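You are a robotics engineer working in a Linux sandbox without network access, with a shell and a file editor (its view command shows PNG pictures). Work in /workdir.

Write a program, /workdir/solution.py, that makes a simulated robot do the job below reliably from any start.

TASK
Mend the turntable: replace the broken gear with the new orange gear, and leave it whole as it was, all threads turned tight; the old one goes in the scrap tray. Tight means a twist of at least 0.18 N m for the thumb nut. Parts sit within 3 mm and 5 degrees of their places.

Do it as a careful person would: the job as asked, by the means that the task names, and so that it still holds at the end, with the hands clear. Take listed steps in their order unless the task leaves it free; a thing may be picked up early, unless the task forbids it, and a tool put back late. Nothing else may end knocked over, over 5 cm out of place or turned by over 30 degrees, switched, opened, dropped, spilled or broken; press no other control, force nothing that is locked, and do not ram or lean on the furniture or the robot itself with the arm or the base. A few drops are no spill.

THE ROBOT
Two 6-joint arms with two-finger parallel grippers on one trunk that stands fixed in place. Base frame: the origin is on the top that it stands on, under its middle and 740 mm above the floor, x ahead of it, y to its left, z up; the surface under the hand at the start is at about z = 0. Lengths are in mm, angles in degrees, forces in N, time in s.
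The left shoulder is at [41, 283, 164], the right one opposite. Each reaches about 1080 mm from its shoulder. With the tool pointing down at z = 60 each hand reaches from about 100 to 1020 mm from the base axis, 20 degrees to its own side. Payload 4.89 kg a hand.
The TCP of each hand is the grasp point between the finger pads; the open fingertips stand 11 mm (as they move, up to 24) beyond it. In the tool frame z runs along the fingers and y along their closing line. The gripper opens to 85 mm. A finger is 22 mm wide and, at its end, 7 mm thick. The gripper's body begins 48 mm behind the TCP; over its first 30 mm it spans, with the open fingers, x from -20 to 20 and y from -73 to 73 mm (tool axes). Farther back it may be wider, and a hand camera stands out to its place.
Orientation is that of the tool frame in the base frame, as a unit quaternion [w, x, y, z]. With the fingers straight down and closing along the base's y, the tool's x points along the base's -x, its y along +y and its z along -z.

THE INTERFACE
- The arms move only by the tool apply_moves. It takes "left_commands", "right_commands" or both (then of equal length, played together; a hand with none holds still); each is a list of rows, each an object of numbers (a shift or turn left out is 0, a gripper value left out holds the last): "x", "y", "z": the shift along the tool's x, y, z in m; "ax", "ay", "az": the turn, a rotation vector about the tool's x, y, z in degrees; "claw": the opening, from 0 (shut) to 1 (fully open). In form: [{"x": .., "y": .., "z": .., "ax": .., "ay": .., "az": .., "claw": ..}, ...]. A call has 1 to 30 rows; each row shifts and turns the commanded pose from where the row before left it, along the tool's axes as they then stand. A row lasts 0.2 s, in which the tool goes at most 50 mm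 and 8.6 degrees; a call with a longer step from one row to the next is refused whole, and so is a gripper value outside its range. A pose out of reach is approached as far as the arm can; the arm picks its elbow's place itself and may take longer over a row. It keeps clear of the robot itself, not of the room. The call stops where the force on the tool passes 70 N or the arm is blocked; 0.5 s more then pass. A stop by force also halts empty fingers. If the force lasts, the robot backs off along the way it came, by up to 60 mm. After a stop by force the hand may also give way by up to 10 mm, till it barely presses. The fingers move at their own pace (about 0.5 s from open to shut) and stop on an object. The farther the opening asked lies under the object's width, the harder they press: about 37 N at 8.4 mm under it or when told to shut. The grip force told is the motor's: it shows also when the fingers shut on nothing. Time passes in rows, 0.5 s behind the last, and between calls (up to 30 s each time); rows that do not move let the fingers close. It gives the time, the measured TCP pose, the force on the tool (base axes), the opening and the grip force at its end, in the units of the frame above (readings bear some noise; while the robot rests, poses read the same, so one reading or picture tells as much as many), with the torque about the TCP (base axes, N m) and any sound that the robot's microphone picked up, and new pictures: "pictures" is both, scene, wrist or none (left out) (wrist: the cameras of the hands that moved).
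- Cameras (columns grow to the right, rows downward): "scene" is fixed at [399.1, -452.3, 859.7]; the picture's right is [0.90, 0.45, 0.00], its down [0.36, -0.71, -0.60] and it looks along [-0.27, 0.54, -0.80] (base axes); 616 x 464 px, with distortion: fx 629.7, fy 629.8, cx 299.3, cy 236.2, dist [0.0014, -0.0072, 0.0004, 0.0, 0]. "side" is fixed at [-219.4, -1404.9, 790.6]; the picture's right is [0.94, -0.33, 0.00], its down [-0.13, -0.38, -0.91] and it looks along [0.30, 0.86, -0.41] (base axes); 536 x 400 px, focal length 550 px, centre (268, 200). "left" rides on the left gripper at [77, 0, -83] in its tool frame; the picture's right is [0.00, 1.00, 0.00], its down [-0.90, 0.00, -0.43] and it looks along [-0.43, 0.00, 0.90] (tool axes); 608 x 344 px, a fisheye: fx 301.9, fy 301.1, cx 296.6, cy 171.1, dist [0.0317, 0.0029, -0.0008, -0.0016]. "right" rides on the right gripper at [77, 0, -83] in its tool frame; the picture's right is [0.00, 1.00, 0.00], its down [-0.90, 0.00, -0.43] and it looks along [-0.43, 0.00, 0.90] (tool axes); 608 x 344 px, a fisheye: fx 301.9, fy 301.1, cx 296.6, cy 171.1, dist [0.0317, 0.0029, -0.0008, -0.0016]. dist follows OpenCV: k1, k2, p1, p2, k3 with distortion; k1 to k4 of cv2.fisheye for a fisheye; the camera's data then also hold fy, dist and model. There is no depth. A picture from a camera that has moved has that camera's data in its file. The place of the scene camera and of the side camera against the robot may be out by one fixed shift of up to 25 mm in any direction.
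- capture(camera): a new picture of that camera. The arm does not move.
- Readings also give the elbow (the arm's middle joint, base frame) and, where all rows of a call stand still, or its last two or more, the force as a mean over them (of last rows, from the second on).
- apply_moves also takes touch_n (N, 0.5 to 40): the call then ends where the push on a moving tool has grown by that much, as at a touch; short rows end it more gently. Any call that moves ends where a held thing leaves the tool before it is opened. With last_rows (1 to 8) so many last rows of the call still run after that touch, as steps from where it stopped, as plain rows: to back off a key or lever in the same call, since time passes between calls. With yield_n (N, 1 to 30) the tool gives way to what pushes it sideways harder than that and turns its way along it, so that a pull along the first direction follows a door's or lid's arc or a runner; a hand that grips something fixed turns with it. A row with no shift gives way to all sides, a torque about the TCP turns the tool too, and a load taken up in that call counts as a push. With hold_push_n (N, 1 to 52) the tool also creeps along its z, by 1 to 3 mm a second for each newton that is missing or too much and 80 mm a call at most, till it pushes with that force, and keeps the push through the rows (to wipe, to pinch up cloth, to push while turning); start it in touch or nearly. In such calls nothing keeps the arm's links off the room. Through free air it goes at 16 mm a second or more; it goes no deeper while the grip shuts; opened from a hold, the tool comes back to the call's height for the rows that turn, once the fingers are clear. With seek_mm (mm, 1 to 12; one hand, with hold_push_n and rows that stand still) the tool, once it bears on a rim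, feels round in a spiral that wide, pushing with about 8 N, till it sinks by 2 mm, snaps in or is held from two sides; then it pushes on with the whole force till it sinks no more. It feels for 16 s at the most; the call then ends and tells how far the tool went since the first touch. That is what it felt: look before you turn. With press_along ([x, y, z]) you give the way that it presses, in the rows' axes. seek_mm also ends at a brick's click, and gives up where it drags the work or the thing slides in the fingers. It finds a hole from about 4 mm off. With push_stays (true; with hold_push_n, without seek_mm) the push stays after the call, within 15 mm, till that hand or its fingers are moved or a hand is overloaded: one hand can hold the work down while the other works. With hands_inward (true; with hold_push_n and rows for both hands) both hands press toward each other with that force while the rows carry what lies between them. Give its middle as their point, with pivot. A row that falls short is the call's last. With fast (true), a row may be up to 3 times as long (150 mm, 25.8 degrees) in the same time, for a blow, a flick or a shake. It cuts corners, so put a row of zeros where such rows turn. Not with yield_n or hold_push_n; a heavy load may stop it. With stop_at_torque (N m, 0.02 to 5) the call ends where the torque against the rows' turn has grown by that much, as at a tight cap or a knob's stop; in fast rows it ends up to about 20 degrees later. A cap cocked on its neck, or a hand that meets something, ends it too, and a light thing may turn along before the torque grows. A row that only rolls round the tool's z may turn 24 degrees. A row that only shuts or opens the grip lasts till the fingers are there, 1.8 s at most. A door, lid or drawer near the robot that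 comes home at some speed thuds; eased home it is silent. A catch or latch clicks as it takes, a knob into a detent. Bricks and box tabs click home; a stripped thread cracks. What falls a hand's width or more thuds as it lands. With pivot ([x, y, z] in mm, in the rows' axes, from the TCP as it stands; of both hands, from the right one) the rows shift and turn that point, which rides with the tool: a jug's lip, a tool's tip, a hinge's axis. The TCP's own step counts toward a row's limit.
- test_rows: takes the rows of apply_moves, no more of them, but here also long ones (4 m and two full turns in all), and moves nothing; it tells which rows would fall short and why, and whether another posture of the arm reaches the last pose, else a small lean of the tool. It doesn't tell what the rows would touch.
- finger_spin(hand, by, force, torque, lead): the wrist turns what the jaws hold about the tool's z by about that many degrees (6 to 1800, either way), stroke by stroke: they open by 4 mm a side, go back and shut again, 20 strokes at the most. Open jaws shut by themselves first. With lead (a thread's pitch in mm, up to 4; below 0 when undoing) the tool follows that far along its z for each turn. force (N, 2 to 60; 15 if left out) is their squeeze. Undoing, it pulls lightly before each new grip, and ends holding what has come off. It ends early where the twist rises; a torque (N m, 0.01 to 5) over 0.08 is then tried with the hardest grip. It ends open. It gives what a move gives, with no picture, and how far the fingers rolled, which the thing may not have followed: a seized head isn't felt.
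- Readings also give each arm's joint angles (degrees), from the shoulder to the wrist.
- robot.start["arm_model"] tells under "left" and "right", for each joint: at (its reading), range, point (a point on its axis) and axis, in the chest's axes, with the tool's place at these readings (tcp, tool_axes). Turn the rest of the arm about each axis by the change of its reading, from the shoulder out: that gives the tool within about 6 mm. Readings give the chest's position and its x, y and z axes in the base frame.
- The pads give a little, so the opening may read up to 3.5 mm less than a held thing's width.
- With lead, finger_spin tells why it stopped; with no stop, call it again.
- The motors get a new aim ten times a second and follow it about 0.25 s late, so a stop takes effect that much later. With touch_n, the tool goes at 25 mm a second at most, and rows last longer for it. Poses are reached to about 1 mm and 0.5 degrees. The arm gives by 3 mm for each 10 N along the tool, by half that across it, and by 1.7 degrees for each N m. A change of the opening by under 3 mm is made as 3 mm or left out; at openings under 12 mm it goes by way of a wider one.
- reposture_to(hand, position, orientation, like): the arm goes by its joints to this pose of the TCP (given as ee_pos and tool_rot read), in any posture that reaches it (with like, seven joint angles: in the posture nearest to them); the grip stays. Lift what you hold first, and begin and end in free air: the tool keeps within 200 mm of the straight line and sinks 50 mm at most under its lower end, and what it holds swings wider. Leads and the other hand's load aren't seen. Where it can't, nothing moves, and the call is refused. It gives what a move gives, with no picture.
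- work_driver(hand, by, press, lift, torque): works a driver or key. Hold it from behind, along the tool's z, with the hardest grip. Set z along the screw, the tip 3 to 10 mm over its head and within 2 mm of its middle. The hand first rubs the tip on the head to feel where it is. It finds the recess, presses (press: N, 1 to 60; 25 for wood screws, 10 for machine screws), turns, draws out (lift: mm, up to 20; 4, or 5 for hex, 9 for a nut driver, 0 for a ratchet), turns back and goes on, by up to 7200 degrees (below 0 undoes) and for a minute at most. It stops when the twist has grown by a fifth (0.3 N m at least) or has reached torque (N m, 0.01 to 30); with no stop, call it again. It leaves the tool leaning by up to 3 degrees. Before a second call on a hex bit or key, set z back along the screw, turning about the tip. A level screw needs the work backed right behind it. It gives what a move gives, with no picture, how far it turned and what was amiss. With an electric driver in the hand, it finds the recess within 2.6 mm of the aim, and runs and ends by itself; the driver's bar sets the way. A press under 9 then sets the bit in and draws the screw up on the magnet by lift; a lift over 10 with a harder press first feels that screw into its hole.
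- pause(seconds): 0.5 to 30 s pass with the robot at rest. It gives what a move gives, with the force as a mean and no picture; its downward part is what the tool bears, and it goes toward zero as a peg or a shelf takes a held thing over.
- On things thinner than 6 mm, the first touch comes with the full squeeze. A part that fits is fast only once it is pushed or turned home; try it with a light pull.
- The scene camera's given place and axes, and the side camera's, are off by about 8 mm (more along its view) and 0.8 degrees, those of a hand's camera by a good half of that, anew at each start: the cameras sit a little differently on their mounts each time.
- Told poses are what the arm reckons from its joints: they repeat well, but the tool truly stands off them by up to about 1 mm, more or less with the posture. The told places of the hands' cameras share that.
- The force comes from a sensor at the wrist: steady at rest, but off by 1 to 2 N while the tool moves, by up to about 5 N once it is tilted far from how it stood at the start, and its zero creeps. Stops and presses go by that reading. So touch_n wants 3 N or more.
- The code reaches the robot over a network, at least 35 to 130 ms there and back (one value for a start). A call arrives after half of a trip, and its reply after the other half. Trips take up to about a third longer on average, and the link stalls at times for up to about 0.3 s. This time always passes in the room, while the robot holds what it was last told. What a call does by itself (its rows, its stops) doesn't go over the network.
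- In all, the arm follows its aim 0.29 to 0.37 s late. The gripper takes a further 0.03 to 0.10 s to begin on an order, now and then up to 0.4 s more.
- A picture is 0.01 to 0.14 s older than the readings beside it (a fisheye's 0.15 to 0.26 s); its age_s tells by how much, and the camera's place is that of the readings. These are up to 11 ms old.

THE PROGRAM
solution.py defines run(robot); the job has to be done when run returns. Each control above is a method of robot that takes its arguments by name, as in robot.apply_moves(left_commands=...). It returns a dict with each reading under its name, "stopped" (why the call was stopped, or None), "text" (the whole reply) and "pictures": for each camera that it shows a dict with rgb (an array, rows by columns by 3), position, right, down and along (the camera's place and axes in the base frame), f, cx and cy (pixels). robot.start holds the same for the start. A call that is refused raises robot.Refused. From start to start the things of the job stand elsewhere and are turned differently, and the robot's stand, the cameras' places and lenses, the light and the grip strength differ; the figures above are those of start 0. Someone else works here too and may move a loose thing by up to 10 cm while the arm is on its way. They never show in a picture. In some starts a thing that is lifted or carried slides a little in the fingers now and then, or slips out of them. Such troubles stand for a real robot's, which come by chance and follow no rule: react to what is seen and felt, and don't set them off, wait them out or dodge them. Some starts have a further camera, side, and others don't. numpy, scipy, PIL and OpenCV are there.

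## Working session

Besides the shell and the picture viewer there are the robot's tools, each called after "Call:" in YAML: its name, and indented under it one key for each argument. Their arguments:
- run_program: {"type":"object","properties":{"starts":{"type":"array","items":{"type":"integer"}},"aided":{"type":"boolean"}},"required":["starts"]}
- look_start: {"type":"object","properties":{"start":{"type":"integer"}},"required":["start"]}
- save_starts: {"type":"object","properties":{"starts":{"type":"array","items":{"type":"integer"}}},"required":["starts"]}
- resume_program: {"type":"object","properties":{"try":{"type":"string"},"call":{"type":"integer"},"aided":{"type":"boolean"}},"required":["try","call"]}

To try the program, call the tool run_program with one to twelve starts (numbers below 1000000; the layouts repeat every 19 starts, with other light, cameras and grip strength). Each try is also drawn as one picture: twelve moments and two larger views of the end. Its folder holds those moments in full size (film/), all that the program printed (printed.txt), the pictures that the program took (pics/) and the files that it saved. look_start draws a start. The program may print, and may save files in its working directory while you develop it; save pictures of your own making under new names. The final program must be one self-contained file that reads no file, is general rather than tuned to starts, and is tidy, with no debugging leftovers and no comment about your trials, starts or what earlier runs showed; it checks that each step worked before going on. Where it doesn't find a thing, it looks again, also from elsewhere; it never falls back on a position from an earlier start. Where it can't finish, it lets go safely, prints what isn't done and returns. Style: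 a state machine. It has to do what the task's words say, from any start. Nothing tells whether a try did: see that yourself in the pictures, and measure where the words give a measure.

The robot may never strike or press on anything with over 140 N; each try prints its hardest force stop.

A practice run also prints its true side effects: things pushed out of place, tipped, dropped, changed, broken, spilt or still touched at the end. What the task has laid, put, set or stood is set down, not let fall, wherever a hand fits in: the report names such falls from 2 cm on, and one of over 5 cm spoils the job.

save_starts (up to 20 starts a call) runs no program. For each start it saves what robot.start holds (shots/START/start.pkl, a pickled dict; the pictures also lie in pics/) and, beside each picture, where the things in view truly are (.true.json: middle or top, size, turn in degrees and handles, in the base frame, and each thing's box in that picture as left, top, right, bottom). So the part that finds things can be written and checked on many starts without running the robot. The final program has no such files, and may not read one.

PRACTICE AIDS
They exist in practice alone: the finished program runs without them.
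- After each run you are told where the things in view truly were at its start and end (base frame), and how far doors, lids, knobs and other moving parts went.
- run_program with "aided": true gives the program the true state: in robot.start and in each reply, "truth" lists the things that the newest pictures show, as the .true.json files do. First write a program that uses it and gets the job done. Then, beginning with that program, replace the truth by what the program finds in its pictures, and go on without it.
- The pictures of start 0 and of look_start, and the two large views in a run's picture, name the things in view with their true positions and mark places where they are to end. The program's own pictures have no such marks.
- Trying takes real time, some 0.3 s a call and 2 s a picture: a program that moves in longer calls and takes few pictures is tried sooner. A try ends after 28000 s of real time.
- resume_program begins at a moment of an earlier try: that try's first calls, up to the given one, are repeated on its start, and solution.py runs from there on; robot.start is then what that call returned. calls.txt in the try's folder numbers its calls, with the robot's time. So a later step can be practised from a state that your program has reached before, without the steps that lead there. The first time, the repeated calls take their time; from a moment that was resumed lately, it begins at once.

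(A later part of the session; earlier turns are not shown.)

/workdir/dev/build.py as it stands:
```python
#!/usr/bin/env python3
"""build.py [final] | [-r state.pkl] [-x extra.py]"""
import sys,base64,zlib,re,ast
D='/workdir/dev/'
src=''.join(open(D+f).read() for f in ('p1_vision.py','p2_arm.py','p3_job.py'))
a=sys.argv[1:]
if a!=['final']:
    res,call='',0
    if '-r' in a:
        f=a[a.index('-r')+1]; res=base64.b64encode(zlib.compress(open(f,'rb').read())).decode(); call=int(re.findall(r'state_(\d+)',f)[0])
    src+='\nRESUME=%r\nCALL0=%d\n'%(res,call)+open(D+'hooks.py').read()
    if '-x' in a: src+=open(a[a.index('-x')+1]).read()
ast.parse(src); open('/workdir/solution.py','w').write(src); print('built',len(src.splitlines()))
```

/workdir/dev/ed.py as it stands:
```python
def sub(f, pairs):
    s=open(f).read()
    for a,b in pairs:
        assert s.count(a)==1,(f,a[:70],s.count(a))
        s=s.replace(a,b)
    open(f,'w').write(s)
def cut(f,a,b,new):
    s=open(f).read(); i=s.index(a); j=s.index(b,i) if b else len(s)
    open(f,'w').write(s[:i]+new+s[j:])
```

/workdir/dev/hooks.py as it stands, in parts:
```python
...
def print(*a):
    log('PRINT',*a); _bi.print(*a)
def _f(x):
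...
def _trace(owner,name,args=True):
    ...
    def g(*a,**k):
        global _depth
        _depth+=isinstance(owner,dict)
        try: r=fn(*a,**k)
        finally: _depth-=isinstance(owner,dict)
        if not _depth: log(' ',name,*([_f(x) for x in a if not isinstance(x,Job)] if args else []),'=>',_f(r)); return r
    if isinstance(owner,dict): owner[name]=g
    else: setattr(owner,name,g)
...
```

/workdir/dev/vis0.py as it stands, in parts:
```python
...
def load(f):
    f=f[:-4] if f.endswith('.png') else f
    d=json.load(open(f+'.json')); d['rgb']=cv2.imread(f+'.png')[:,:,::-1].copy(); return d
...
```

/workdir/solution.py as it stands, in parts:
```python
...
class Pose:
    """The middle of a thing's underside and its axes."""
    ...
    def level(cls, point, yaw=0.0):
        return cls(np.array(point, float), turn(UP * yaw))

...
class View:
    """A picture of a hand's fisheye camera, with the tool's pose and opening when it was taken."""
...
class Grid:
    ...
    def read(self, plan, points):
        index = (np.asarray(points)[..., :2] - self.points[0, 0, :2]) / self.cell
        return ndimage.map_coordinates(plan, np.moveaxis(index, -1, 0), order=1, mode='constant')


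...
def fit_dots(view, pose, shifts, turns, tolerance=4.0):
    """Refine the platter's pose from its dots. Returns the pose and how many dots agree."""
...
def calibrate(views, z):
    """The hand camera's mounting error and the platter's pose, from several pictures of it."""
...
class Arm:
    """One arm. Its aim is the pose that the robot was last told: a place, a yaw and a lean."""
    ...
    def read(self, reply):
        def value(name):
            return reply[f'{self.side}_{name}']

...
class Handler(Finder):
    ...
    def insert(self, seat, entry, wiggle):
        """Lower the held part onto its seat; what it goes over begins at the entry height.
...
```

Call:
run_program:
  starts: [19,20,21,22,23,24,25,26,27,28,29,30]
  aided: true

```text
start 19: the program ran to its end; ended at 35 s after 18 calls; force stops 0; side effects: none; picture: runs/013_start19/film.png
truly, at the start (base frame, mm): teal gear middle [220.0, 40.0, 85.0], turned -90.0 degrees; orange gear middle [257.0, 164.0, 13.0], turned -169.0 degrees; blue bridge middle [220.0, 0.0, 82.0], turned -90.0 degrees; dotted platter middle [220.0, 40.0, 120.0], turned -90.0 degrees; thumb nut middle [220.0, -90.0, 94.0], turned -90.0 degrees; broken gear middle [220.0, -7.0, 63.0], turned -90.0 degrees; scrap tray top [150.0, -212.0, 4.0], turned -98.0 degrees; leaflet middle [525.0, -102.0, 133.0], turned -77.0 degrees; filament spool middle [570.0, 560.0, 32.0], turned -90.0 degrees; stepper motor middle [600.0, -580.0, 31.0], turned -75.0 degrees
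truly, at the end (base frame, mm): teal gear middle [220.0, 40.0, 85.0], turned -90.0 degrees; orange gear middle [257.0, 164.0, 13.0], turned -169.0 degrees; blue bridge middle [220.0, 0.0, 82.0], turned -90.0 degrees; dotted platter middle [220.0, 40.0, 120.0], turned -90.0 degrees; thumb nut middle [220.0, -90.0, 94.0], turned -90.0 degrees; broken gear middle [220.0, -7.0, 63.0], turned -90.0 degrees; scrap tray top [150.0, -212.0, 4.0], turned -98.0 degrees; turntable housing middle [220.0, 0.0, 49.0], turned -90.0 degrees; scrap tray middle [150.0, -212.0, 11.0], turned -98.0 degrees; leaflet middle [525.0, -102.0, 133.0], turned -77.0 degrees
       ~~~~~~~^^
  File "solution.py", line 1616, in run
    step()
    ~~~~^^
  File "solution.py", line 1675, in find_turntable
    result = calibrate(views, z)
  File "solution.py", line 1855, in g
    try: r=fn(*a,**k)
           ~~^^^^^^^^
  File "solution.py", line 447, in calibrate
    found = [(view, spot_platter(view, z)) for view in views]
                    ~~~~~~~~~~~~^^^^^^^^^
  File "solution.py", line 442, in spot_platter
    return fit_dots(view, best[1], LEVEL, UP, 6.0)[0]
           ~~~~~~~~~~~~~~~~~~~~~~~~~~~~~~~~~~~~~~~^^^
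TypeError: 'NoneType' object is not subscriptable

start 20: the program ran to its end; ended at 33 s after 18 calls; force stops 0; side effects: none; picture: runs/013_start20/film.png
truly, at the start (base frame, mm): teal gear middle [270.0, 90.0, 85.0], turned -90.0 degrees; orange gear middle [167.0, 192.0, 13.0], turned 16.0 degrees; blue bridge middle [270.0, 50.0, 82.0], turned -90.0 degrees; dotted platter middle [270.0, 90.0, 120.0], turned -90.0 degrees; thumb nut middle [270.0, 140.0, 94.0], turned -90.0 degrees; thumb nut middle [270.0, -40.0, 94.0], turned -90.0 degrees; broken gear middle [270.0, 43.0, 63.0], turned -90.0 degrees; scrap tray top [281.0, -199.0, 4.0], turned -108.0 degrees; leaflet middle [565.0, 105.0, 133.0], turned -80.0 degrees; filament spool middle [620.0, 610.0, 32.0], turned -90.0 degrees; scrap tray middle [281.0, -199.0, 11.0], turned -108.0 degrees; turntable housing middle [270.0, 50.0, 49.0], turned -90.0 degrees
truly, at the end (base frame, mm): teal gear middle [270.0, 90.0, 85.0], turned -90.0 degrees; orange gear middle [167.0, 192.0, 13.0], turned 16.0 degrees; blue bridge middle [270.0, 50.0, 82.0], turned -90.0 degrees; dotted platter middle [270.0, 90.0, 120.0], turned -90.0 degrees; thumb nut middle [270.0, 140.0, 94.0], turned -90.0 degrees; thumb nut middle [270.0, -40.0, 94.0], turned -90.0 degrees; broken gear middle [270.0, 43.0, 63.0], turned -90.0 degrees; scrap tray top [281.0, -199.0, 4.0], turned -108.0 degrees; turntable housing middle [270.0, 50.0, 49.0], turned -90.0 degrees; leaflet middle [565.0, 105.0, 133.0], turned -80.0 degrees; scrap tray middle [281.0, -199.0, 11.0], turned -108.0 degrees
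       ~~~~~~~^^
  File "solution.py", line 1616, in run
    step()
    ~~~~^^
  File "solution.py", line 1675, in find_turntable
    result = calibrate(views, z)
  File "solution.py", line 1855, in g
    try: r=fn(*a,**k)
           ~~^^^^^^^^
  File "solution.py", line 447, in calibrate
    found = [(view, spot_platter(view, z)) for view in views]
                    ~~~~~~~~~~~~^^^^^^^^^
  File "solution.py", line 442, in spot_platter
    return fit_dots(view, best[1], LEVEL, UP, 6.0)[0]
           ~~~~~~~~~~~~~~~~~~~~~~~~~~~~~~~~~~~~~~~^^^
TypeError: 'NoneType' object is not subscriptable

start 21: the program ran to its end; ended at 34 s after 18 calls; force stops 0; side effects: none; picture: runs/013_start21/film.png
truly, at the start (base frame, mm): teal gear middle [220.0, 240.0, 85.0], turned -90.0 degrees; orange gear middle [410.0, 268.0, 13.0], turned 159.0 degrees; blue bridge middle [220.0, 200.0, 82.0], turned -90.0 degrees; dotted platter middle [220.0, 240.0, 120.0], turned -90.0 degrees; thumb nut middle [220.0, 110.0, 94.0], turned -90.0 degrees; broken gear middle [220.0, 193.0, 63.0], turned -90.0 degrees; scrap tray top [306.0, -93.0, 4.0], turned -92.0 degrees; leaflet middle [563.0, 110.0, 133.0], turned -91.0 degrees; scrap tray middle [306.0, -93.0, 11.0], turned -92.0 degrees; turntable housing middle [220.0, 200.0, 49.0], turned -90.0 degrees
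truly, at the end (base frame, mm): teal gear middle [220.0, 240.0, 85.0], turned -90.0 degrees; orange gear middle [410.0, 268.0, 13.0], turned 159.0 degrees; blue bridge middle [220.0, 200.0, 82.0], turned -90.0 degrees; dotted platter middle [220.0, 240.0, 120.0], turned -90.0 degrees; thumb nut middle [220.0, 110.0, 94.0], turned -90.0 degrees; broken gear middle [220.0, 193.0, 63.0], turned -90.0 degrees; scrap tray top [306.0, -93.0, 4.0], turned -92.0 degrees; turntable housing middle [220.0, 200.0, 49.0], turned -90.0 degrees; leaflet middle [563.0, 110.0, 133.0], turned -91.0 degrees; scrap tray middle [306.0, -93.0, 11.0], turned -92.0 degrees
       ~~~~~~~^^
  File "solution.py", line 1616, in run
    step()
    ~~~~^^
  File "solution.py", line 1675, in find_turntable
    result = calibrate(views, z)
  File "solution.py", line 1855, in g
    try: r=fn(*a,**k)
           ~~^^^^^^^^
  File "solution.py", line 447, in calibrate
    found = [(view, spot_platter(view, z)) for view in views]
                    ~~~~~~~~~~~~^^^^^^^^^
  File "solution.py", line 442, in spot_platter
    return fit_dots(view, best[1], LEVEL, UP, 6.0)[0]
           ~~~~~~~~~~~~~~~~~~~~~~~~~~~~~~~~~~~~~~~^^^
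TypeError: 'NoneType' object is not subscriptable

start 22: the program ran to its end; ended at 33 s after 18 calls; force stops 0; side effects: none; picture: runs/013_start22/film.png
truly, at the start (base frame, mm): teal gear middle [220.0, 190.0, 85.0], turned -90.0 degrees; orange gear middle [259.0, 347.0, 13.0], turned -142.0 degrees; blue bridge middle [220.0, 150.0, 82.0], turned -90.0 degrees; dotted platter middle [220.0, 190.0, 120.0], turned -90.0 degrees; thumb nut middle [220.0, 240.0, 94.0], turned -90.0 degrees; thumb nut middle [220.0, 60.0, 94.0], turned -90.0 degrees; broken gear middle [220.0, 143.0, 63.0], turned -90.0 degrees; scrap tray top [277.0, -88.0, 4.0], turned -110.0 degrees; filament spool middle [570.0, 710.0, 32.0], turned -90.0 degrees; leaflet middle [483.0, 257.0, 133.0], turned -91.0 degrees; scrap tray middle [277.0, -88.0, 11.0], turned -110.0 degrees; turntable housing middle [220.0, 150.0, 49.0], turned -90.0 degrees
truly, at the end (base frame, mm): teal gear middle [220.0, 190.0, 85.0], turned -90.0 degrees; orange gear middle [259.0, 347.0, 13.0], turned -142.0 degrees; blue bridge middle [220.0, 150.0, 82.0], turned -90.0 degrees; dotted platter middle [220.0, 190.0, 120.0], turned -90.0 degrees; thumb nut middle [220.0, 240.0, 94.0], turned -90.0 degrees; thumb nut middle [220.0, 60.0, 94.0], turned -90.0 degrees; broken gear middle [220.0, 143.0, 63.0], turned -90.0 degrees; scrap tray top [277.0, -88.0, 4.0], turned -110.0 degrees; turntable housing middle [220.0, 150.0, 49.0], turned -90.0 degrees; leaflet middle [483.0, 257.0, 133.0], turned -91.0 degrees; scrap tray middle [277.0, -88.0, 11.0], turned -110.0 degrees
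       ~~~~~~~^^
  File "solution.py", line 1616, in run
    step()
    ~~~~^^
  File "solution.py", line 1675, in find_turntable
    result = calibrate(views, z)
  File "solution.py", line 1855, in g
    try: r=fn(*a,**k)
           ~~^^^^^^^^
  File "solution.py", line 447, in calibrate
    found = [(view, spot_platter(view, z)) for view in views]
                    ~~~~~~~~~~~~^^^^^^^^^
  File "solution.py", line 442, in spot_platter
    return fit_dots(view, best[1], LEVEL, UP, 6.0)[0]
           ~~~~~~~~~~~~~~~~~~~~~~~~~~~~~~~~~~~~~~~^^^
TypeError: 'NoneType' object is not subscriptable

start 23: the program ran to its end; ended at 32 s after 18 calls; force stops 0; side effects: none; picture: runs/013_start23/film.png
truly, at the start (base frame, mm): teal gear middle [270.0, 190.0, 85.0], turned -90.0 degrees; orange gear middle [130.0, 304.0, 13.0], turned -179.0 degrees; blue bridge middle [270.0, 150.0, 82.0], turned -90.0 degrees; dotted platter middle [270.0, 190.0, 120.0], turned -90.0 degrees; thumb nut middle [270.0, 240.0, 94.0], turned -90.0 degrees; thumb nut middle [270.0, 60.0, 94.0], turned -90.0 degrees; broken gear middle [270.0, 143.0, 63.0], turned -90.0 degrees; scrap tray top [354.0, -194.0, 4.0], turned -74.0 degrees; leaflet middle [523.0, 206.0, 133.0], turned -91.0 degrees; filament spool middle [620.0, 710.0, 32.0], turned -90.0 degrees; scrap tray middle [354.0, -194.0, 11.0], turned -74.0 degrees; turntable housing middle [270.0, 150.0, 49.0], turned -90.0 degrees
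truly, at the end (base frame, mm): teal gear middle [270.0, 190.0, 85.0], turned -90.0 degrees; orange gear middle [130.0, 304.0, 13.0], turned -179.0 degrees; blue bridge middle [270.0, 150.0, 82.0], turned -90.0 degrees; dotted platter middle [270.0, 190.0, 120.0], turned -90.0 degrees; thumb nut middle [270.0, 240.0, 94.0], turned -90.0 degrees; thumb nut middle [270.0, 60.0, 94.0], turned -90.0 degrees; broken gear middle [270.0, 143.0, 63.0], turned -90.0 degrees; scrap tray top [354.0, -194.0, 4.0], turned -74.0 degrees; turntable housing middle [270.0, 150.0, 49.0], turned -90.0 degrees; leaflet middle [523.0, 206.0, 133.0], turned -91.0 degrees; scrap tray middle [354.0, -194.0, 11.0], turned -74.0 degrees
       ~~~~~~~^^
  File "solution.py", line 1616, in run
    step()
    ~~~~^^
  File "solution.py", line 1675, in find_turntable
    result = calibrate(views, z)
  File "solution.py", line 1855, in g
    try: r=fn(*a,**k)
           ~~^^^^^^^^
  File "solution.py", line 447, in calibrate
    found = [(view, spot_platter(view, z)) for view in views]
                    ~~~~~~~~~~~~^^^^^^^^^
  File "solution.py", line 442, in spot_platter
    return fit_dots(view, best[1], LEVEL, UP, 6.0)[0]
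           ~~~~~~~~~~~~~~~~~~~~~~~~~~~~~~~~~~~~~~~^^^
TypeError: 'NoneType' object is not subscriptable

start 24: the program ran to its end; ended at 36 s after 18 calls; force stops 0; side effects: none; picture: runs/013_start24/film.png
truly, at the start (base frame, mm): teal gear middle [220.0, 40.0, 85.0], turned -90.0 degrees; orange gear middle [293.0, 187.0, 13.0], turned -90.0 degrees; blue bridge middle [220.0, 0.0, 82.0], turned -90.0 degrees; dotted platter middle [220.0, 40.0, 120.0], turned -90.0 degrees; thumb nut middle [220.0, 90.0, 94.0], turned -90.0 degrees; thumb nut middle [220.0, -90.0, 94.0], turned -90.0 degrees; broken gear middle [220.0, -7.0, 63.0], turned -90.0 degrees; scrap tray top [166.0, -210.0, 4.0], turned -103.0 degrees; leaflet middle [496.0, -22.0, 133.0], turned -76.0 degrees; stepper motor middle [600.0, -580.0, 31.0], turned -75.0 degrees; filament spool middle [570.0, 560.0, 32.0], turned -90.0 degrees; turntable housing middle [220.0, 0.0, 49.0], turned -90.0 degrees
truly, at the end (base frame, mm): teal gear middle [220.0, 40.0, 85.0], turned -90.0 degrees; orange gear middle [293.0, 187.0, 13.0], turned -90.0 degrees; blue bridge middle [220.0, 0.0, 82.0], turned -90.0 degrees; dotted platter middle [220.0, 40.0, 120.0], turned -90.0 degrees; thumb nut middle [220.0, 90.0, 94.0], turned -90.0 degrees; thumb nut middle [220.0, -90.0, 94.0], turned -90.0 degrees; broken gear middle [220.0, -7.0, 63.0], turned -90.0 degrees; scrap tray top [166.0, -210.0, 4.0], turned -103.0 degrees; turntable housing middle [220.0, 0.0, 49.0], turned -90.0 degrees; leaflet middle [496.0, -22.0, 133.0], turned -76.0 degrees; scrap tray middle [166.0, -210.0, 11.0], turned -103.0 degrees
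       ~~~~~~~^^
  File "solution.py", line 1616, in run
    step()
    ~~~~^^
  File "solution.py", line 1675, in find_turntable
    result = calibrate(views, z)
  File "solution.py", line 1855, in g
    try: r=fn(*a,**k)
           ~~^^^^^^^^
  File "solution.py", line 447, in calibrate
    found = [(view, spot_platter(view, z)) for view in views]
                    ~~~~~~~~~~~~^^^^^^^^^
  File "solution.py", line 442, in spot_platter
    return fit_dots(view, best[1], LEVEL, UP, 6.0)[0]
           ~~~~~~~~~~~~~~~~~~~~~~~~~~~~~~~~~~~~~~~^^^
TypeError: 'NoneType' object is not subscriptable

start 25: the program ran to its end; ended at 34 s after 18 calls; force stops 0; side effects: none; picture: runs/013_start25/film.png
truly, at the start (base frame, mm): teal gear middle [320.0, 90.0, 85.0], turned -90.0 degrees; orange gear middle [441.0, 109.0, 13.0], turned 62.0 degrees; blue bridge middle [320.0, 50.0, 82.0], turned -90.0 degrees; dotted platter middle [320.0, 90.0, 120.0], turned -90.0 degrees; thumb nut middle [320.0, 140.0, 94.0], turned -90.0 degrees; thumb nut middle [320.0, -40.0, 94.0], turned -90.0 degrees; broken gear middle [320.0, 43.0, 63.0], turned -90.0 degrees; scrap tray top [378.0, -149.0, 4.0], turned -166.0 degrees; leaflet middle [648.0, 30.0, 133.0], turned -106.0 degrees; filament spool middle [670.0, 610.0, 32.0], turned -90.0 degrees; stepper motor middle [700.0, -530.0, 31.0], turned -75.0 degrees; scrap tray middle [378.0, -149.0, 11.0], turned -166.0 degrees
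truly, at the end (base frame, mm): teal gear middle [320.0, 90.0, 85.0], turned -90.0 degrees; orange gear middle [441.0, 109.0, 13.0], turned 62.0 degrees; blue bridge middle [320.0, 50.0, 82.0], turned -90.0 degrees; dotted platter middle [320.0, 90.0, 120.0], turned -90.0 degrees; thumb nut middle [320.0, 140.0, 94.0], turned -90.0 degrees; thumb nut middle [320.0, -40.0, 94.0], turned -90.0 degrees; broken gear middle [320.0, 43.0, 63.0], turned -90.0 degrees; scrap tray top [378.0, -149.0, 4.0], turned -166.0 degrees; turntable housing middle [320.0, 50.0, 49.0], turned -90.0 degrees; scrap tray middle [378.0, -149.0, 11.0], turned -166.0 degrees; leaflet middle [648.0, 30.0, 133.0], turned -106.0 degrees
       ~~~~~~~^^
  File "solution.py", line 1616, in run
    step()
    ~~~~^^
  File "solution.py", line 1675, in find_turntable
    result = calibrate(views, z)
  File "solution.py", line 1855, in g
    try: r=fn(*a,**k)
           ~~^^^^^^^^
  File "solution.py", line 447, in calibrate
    found = [(view, spot_platter(view, z)) for view in views]
                    ~~~~~~~~~~~~^^^^^^^^^
  File "solution.py", line 442, in spot_platter
    return fit_dots(view, best[1], LEVEL, UP, 6.0)[0]
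           ~~~~~~~~~~~~~~~~~~~~~~~~~~~~~~~~~~~~~~~^^^
TypeError: 'NoneType' object is not subscriptable

start 26: the program ran to its end; ended at 32 s after 18 calls; force stops 0; side effects: none; picture: runs/013_start26/film.png
truly, at the start (base frame, mm): teal gear middle [270.0, 190.0, 85.0], turned -90.0 degrees; orange gear middle [315.0, 364.0, 13.0], turned -131.0 degrees; blue bridge middle [270.0, 150.0, 82.0], turned -90.0 degrees; dotted platter middle [270.0, 190.0, 120.0], turned -90.0 degrees; thumb nut middle [270.0, 240.0, 94.0], turned -90.0 degrees; thumb nut middle [270.0, 60.0, 94.0], turned -90.0 degrees; broken gear middle [270.0, 143.0, 63.0], turned -90.0 degrees; scrap tray top [417.0, -167.0, 4.0], turned -113.0 degrees; scrap tray middle [417.0, -167.0, 11.0], turned -113.0 degrees; leaflet middle [593.0, 205.0, 133.0], turned -108.0 degrees; turntable housing middle [270.0, 150.0, 49.0], turned -90.0 degrees; filament spool middle [620.0, 710.0, 32.0], turned -90.0 degrees
truly, at the end (base frame, mm): teal gear middle [270.0, 190.0, 85.0], turned -90.0 degrees; orange gear middle [315.0, 364.0, 13.0], turned -131.0 degrees; blue bridge middle [270.0, 150.0, 82.0], turned -90.0 degrees; dotted platter middle [270.0, 190.0, 120.0], turned -90.0 degrees; thumb nut middle [270.0, 240.0, 94.0], turned -90.0 degrees; thumb nut middle [270.0, 60.0, 94.0], turned -90.0 degrees; broken gear middle [270.0, 143.0, 63.0], turned -90.0 degrees; scrap tray top [417.0, -167.0, 4.0], turned -113.0 degrees; turntable housing middle [270.0, 150.0, 49.0], turned -90.0 degrees; leaflet middle [593.0, 205.0, 133.0], turned -108.0 degrees; scrap tray middle [417.0, -167.0, 11.0], turned -113.0 degrees
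       ~~~~~~~^^
  File "solution.py", line 1616, in run
    step()
    ~~~~^^
  File "solution.py", line 1675, in find_turntable
    result = calibrate(views, z)
  File "solution.py", line 1855, in g
    try: r=fn(*a,**k)
           ~~^^^^^^^^
  File "solution.py", line 447, in calibrate
    found = [(view, spot_platter(view, z)) for view in views]
                    ~~~~~~~~~~~~^^^^^^^^^
  File "solution.py", line 442, in spot_platter
    return fit_dots(view, best[1], LEVEL, UP, 6.0)[0]
           ~~~~~~~~~~~~~~~~~~~~~~~~~~~~~~~~~~~~~~~^^^
TypeError: 'NoneType' object is not subscriptable

start 27: the program ran to its end; ended at 33 s after 18 calls; force stops 0; side effects: none; picture: runs/013_start27/film.png
truly, at the start (base frame, mm): teal gear middle [320.0, 90.0, 85.0], turned -90.0 degrees; orange gear middle [539.0, 299.0, 13.0], turned -60.0 degrees; blue bridge middle [320.0, 50.0, 82.0], turned -90.0 degrees; dotted platter middle [320.0, 90.0, 120.0], turned -90.0 degrees; thumb nut middle [320.0, -40.0, 94.0], turned -90.0 degrees; broken gear middle [320.0, 43.0, 63.0], turned -90.0 degrees; scrap tray top [366.0, -142.0, 4.0], turned -62.0 degrees; leaflet middle [674.0, -56.0, 133.0], turned -92.0 degrees; scrap tray middle [366.0, -142.0, 11.0], turned -62.0 degrees; filament spool middle [670.0, 610.0, 32.0], turned -90.0 degrees; turntable housing middle [320.0, 50.0, 49.0], turned -90.0 degrees
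truly, at the end (base frame, mm): teal gear middle [320.0, 90.0, 85.0], turned -90.0 degrees; orange gear middle [539.0, 299.0, 13.0], turned -60.0 degrees; blue bridge middle [320.0, 50.0, 82.0], turned -90.0 degrees; dotted platter middle [320.0, 90.0, 120.0], turned -90.0 degrees; thumb nut middle [320.0, -40.0, 94.0], turned -90.0 degrees; broken gear middle [320.0, 43.0, 63.0], turned -90.0 degrees; scrap tray top [366.0, -142.0, 4.0], turned -62.0 degrees; turntable housing middle [320.0, 50.0, 49.0], turned -90.0 degrees; scrap tray middle [366.0, -142.0, 11.0], turned -62.0 degrees; leaflet middle [674.0, -56.0, 133.0], turned -92.0 degrees
       ~~~~~~~^^
  File "solution.py", line 1616, in run
    step()
    ~~~~^^
  File "solution.py", line 1675, in find_turntable
    result = calibrate(views, z)
  File "solution.py", line 1855, in g
    try: r=fn(*a,**k)
           ~~^^^^^^^^
  File "solution.py", line 447, in calibrate
    found = [(view, spot_platter(view, z)) for view in views]
                    ~~~~~~~~~~~~^^^^^^^^^
  File "solution.py", line 442, in spot_platter
    return fit_dots(view, best[1], LEVEL, UP, 6.0)[0]
           ~~~~~~~~~~~~~~~~~~~~~~~~~~~~~~~~~~~~~~~^^^
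TypeError: 'NoneType' object is not subscriptable

start 28: the program ran to its end; ended at 33 s after 18 calls; force stops 0; side effects: none; picture: runs/013_start28/film.png
truly, at the start (base frame, mm): teal gear middle [220.0, 90.0, 85.0], turned -90.0 degrees; orange gear middle [272.0, 286.0, 13.0], turned 53.0 degrees; blue bridge middle [220.0, 50.0, 82.0], turned -90.0 degrees; dotted platter middle [220.0, 90.0, 120.0], turned -90.0 degrees; thumb nut middle [220.0, 140.0, 94.0], turned -90.0 degrees; thumb nut middle [220.0, -40.0, 94.0], turned -90.0 degrees; broken gear middle [220.0, 43.0, 63.0], turned -90.0 degrees; scrap tray top [341.0, -241.0, 4.0], turned -117.0 degrees; leaflet middle [502.0, 70.0, 133.0], turned -87.0 degrees; scrap tray middle [341.0, -241.0, 11.0], turned -117.0 degrees
truly, at the end (base frame, mm): teal gear middle [220.0, 90.0, 85.0], turned -90.0 degrees; orange gear middle [272.0, 286.0, 13.0], turned 53.0 degrees; blue bridge middle [220.0, 50.0, 82.0], turned -90.0 degrees; dotted platter middle [220.0, 90.0, 120.0], turned -90.0 degrees; thumb nut middle [220.0, 140.0, 94.0], turned -90.0 degrees; thumb nut middle [220.0, -40.0, 94.0], turned -90.0 degrees; scrap tray top [341.0, -241.0, 4.0], turned -117.0 degrees; turntable housing middle [220.0, 50.0, 49.0], turned -90.0 degrees; leaflet middle [502.0, 70.0, 133.0], turned -87.0 degrees; scrap tray middle [341.0, -241.0, 11.0], turned -117.0 degrees
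       ~~~~~~~^^
  File "solution.py", line 1616, in run
    step()
    ~~~~^^
  File "solution.py", line 1675, in find_turntable
    result = calibrate(views, z)
  File "solution.py", line 1855, in g
    try: r=fn(*a,**k)
           ~~^^^^^^^^
  File "solution.py", line 447, in calibrate
    found = [(view, spot_platter(view, z)) for view in views]
                    ~~~~~~~~~~~~^^^^^^^^^
  File "solution.py", line 442, in spot_platter
    return fit_dots(view, best[1], LEVEL, UP, 6.0)[0]
           ~~~~~~~~~~~~~~~~~~~~~~~~~~~~~~~~~~~~~~~^^^
TypeError: 'NoneType' object is not subscriptable

start 29: the program ran to its end; ended at 31 s after 18 calls; force stops 0; side effects: none; picture: runs/013_start29/film.png
truly, at the start (base frame, mm): teal gear middle [320.0, 240.0, 85.0], turned -90.0 degrees; orange gear middle [265.0, 393.0, 13.0], turned -126.0 degrees; blue bridge middle [320.0, 200.0, 82.0], turned -90.0 degrees; dotted platter middle [320.0, 240.0, 120.0], turned -90.0 degrees; thumb nut middle [320.0, 290.0, 94.0], turned -90.0 degrees; thumb nut middle [320.0, 110.0, 94.0], turned -90.0 degrees; broken gear middle [320.0, 193.0, 63.0], turned -90.0 degrees; scrap tray top [478.0, -87.0, 4.0], turned -69.0 degrees; turntable housing middle [320.0, 200.0, 49.0], turned -90.0 degrees; leaflet middle [583.0, 228.0, 133.0], turned -71.0 degrees; scrap tray middle [478.0, -87.0, 11.0], turned -69.0 degrees; filament spool middle [670.0, 760.0, 32.0], turned -90.0 degrees
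truly, at the end (base frame, mm): teal gear middle [320.0, 240.0, 85.0], turned -90.0 degrees; orange gear middle [265.0, 393.0, 13.0], turned -126.0 degrees; blue bridge middle [320.0, 200.0, 82.0], turned -90.0 degrees; dotted platter middle [320.0, 240.0, 120.0], turned -90.0 degrees; thumb nut middle [320.0, 290.0, 94.0], turned -90.0 degrees; thumb nut middle [320.0, 110.0, 94.0], turned -90.0 degrees; broken gear middle [320.0, 193.0, 63.0], turned -90.0 degrees; scrap tray top [478.0, -87.0, 4.0], turned -69.0 degrees; turntable housing middle [320.0, 200.0, 49.0], turned -90.0 degrees; leaflet middle [583.0, 228.0, 133.0], turned -71.0 degrees; scrap tray middle [478.0, -87.0, 11.0], turned -69.0 degrees
       ~~~~~~~^^
  File "solution.py", line 1616, in run
    step()
    ~~~~^^
  File "solution.py", line 1675, in find_turntable
    result = calibrate(views, z)
  File "solution.py", line 1855, in g
    try: r=fn(*a,**k)
           ~~^^^^^^^^
  File "solution.py", line 447, in calibrate
    found = [(view, spot_platter(view, z)) for view in views]
                    ~~~~~~~~~~~~^^^^^^^^^
  File "solution.py", line 442, in spot_platter
    return fit_dots(view, best[1], LEVEL, UP, 6.0)[0]
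           ~~~~~~~~~~~~~~~~~~~~~~~~~~~~~~~~~~~~~~~^^^
TypeError: 'NoneType' object is not subscriptable

start 30: the program ran to its end; ended at 33 s after 18 calls; force stops 0; side effects: none; picture: runs/013_start30/film.png
truly, at the start (base frame, mm): teal gear middle [320.0, 140.0, 85.0], turned -90.0 degrees; orange gear middle [262.0, 266.0, 13.0], turned 3.0 degrees; blue bridge middle [320.0, 100.0, 82.0], turned -90.0 degrees; dotted platter middle [320.0, 140.0, 120.0], turned -90.0 degrees; thumb nut middle [320.0, 190.0, 94.0], turned -90.0 degrees; thumb nut middle [320.0, 10.0, 94.0], turned -90.0 degrees; broken gear middle [320.0, 93.0, 63.0], turned -90.0 degrees; scrap tray top [278.0, -107.0, 4.0], turned -65.0 degrees; leaflet middle [637.0, -21.0, 133.0], turned -98.0 degrees; filament spool middle [670.0, 660.0, 32.0], turned -90.0 degrees; turntable housing middle [320.0, 100.0, 49.0], turned -90.0 degrees; scrap tray middle [278.0, -107.0, 11.0], turned -65.0 degrees
truly, at the end (base frame, mm): teal gear middle [320.0, 140.0, 85.0], turned -90.0 degrees; orange gear middle [262.0, 266.0, 13.0], turned 3.0 degrees; blue bridge middle [320.0, 100.0, 82.0], turned -90.0 degrees; dotted platter middle [320.0, 140.0, 120.0], turned -90.0 degrees; thumb nut middle [320.0, 190.0, 94.0], turned -90.0 degrees; thumb nut middle [320.0, 10.0, 94.0], turned -90.0 degrees; broken gear middle [320.0, 93.0, 63.0], turned -90.0 degrees; scrap tray top [278.0, -107.0, 4.0], turned -65.0 degrees; turntable housing middle [320.0, 100.0, 49.0], turned -90.0 degrees; scrap tray middle [278.0, -107.0, 11.0], turned -65.0 degrees; leaflet middle [637.0, -21.0, 133.0], turned -98.0 degrees
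       ~~~~~~~^^
  File "solution.py", line 1616, in run
    step()
    ~~~~^^
  File "solution.py", line 1675, in find_turntable
    result = calibrate(views, z)
  File "solution.py", line 1855, in g
    try: r=fn(*a,**k)
           ~~^^^^^^^^
  File "solution.py", line 447, in calibrate
    found = [(view, spot_platter(view, z)) for view in views]
                    ~~~~~~~~~~~~^^^^^^^^^
  File "solution.py", line 442, in spot_platter
    return fit_dots(view, best[1], LEVEL, UP, 6.0)[0]
           ~~~~~~~~~~~~~~~~~~~~~~~~~~~~~~~~~~~~~~~^^^
TypeError: 'NoneType' object is not subscriptable
```

```bash
cd /workdir/dev; python3 - <<'EOF'
from ed import *
sub('hooks.py',[("'=>',_f(r)); return r","'=>',_f(r))\n        return r")])
EOF
cat > lint.py <<'EOF'
"""undefined names / unused names / long lines in solution.py"""
import ast,builtins,sys,re,collections
src=open('/workdir/solution.py').read(); t=ast.parse(src)
defined=set(dir(builtins))
for n in ast.walk(t):
    if isinstance(n,(ast.FunctionDef,ast.ClassDef)): defined.add(n.name)
    elif isinstance(n,ast.Name) and isinstance(n.ctx,ast.Store): defined.add(n.id)
    elif isinstance(n,ast.arg): defined.add(n.arg)
    elif isinstance(n,ast.alias): defined.add((n.asname or n.name).split('.')[0])
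    elif isinstance(n,ast.ExceptHandler) and n.name: defined.add(n.name)
print('undefined',{n.id for n in ast.walk(t) if isinstance(n,ast.Name)}-defined)
attrs={n.name for n in ast.walk(t) if isinstance(n,ast.FunctionDef)}|{n.attr for n in ast.walk(t) if isinstance(n,ast.Attribute) and isinstance(n.ctx,ast.Store)}|defined
print('self attrs',{n.attr for n in ast.walk(t) if isinstance(n,ast.Attribute) and isinstance(n.value,ast.Name) and n.value.id in('self','arm','part') }-attrs)
core=src.split('\nRESUME=')[0]; c=collections.Counter(re.findall(r'\w+',core))
print('unused',[n for n in attrs-set(dir(builtins)) if c[n]==1 and not n.startswith('__')])
print('long',[i+1 for i,l in enumerate(core.split('\n')) if len(l)>120], 'lines',core.count('\n'))
EOF
python3 build.py -x xdrop.py; python3 lint.py; cd /tmp; python3 - <<'EOF'
import pickle,sys
sys.path.insert(0,'/workdir'); import solution as S, numpy as np
print(S.fit_dots.__name__)
st=pickle.load(open('/workdir/shots/0/start.pkl','rb'))
class R: start=st
a=S.Arm(R,'right'); v=S.View(st['pictures']['right'],a.tool,85,None)
print(S.fit_dots(v,S.Pose.level((0,0,0)),S.LEVEL,S.UP), S.calibrate([v],107))
EOF
```

```text
built 1939
undefined {'EXTRA'}
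self attrs set()
unused ['job', 'arms', 'Refused']
long [941] lines 1801
g
(Pose(p=array([0., 0., 0.]), R=array([[1., 0., 0.],
       [0., 1., 0.],
       [0., 0., 1.]])), 0) None
```

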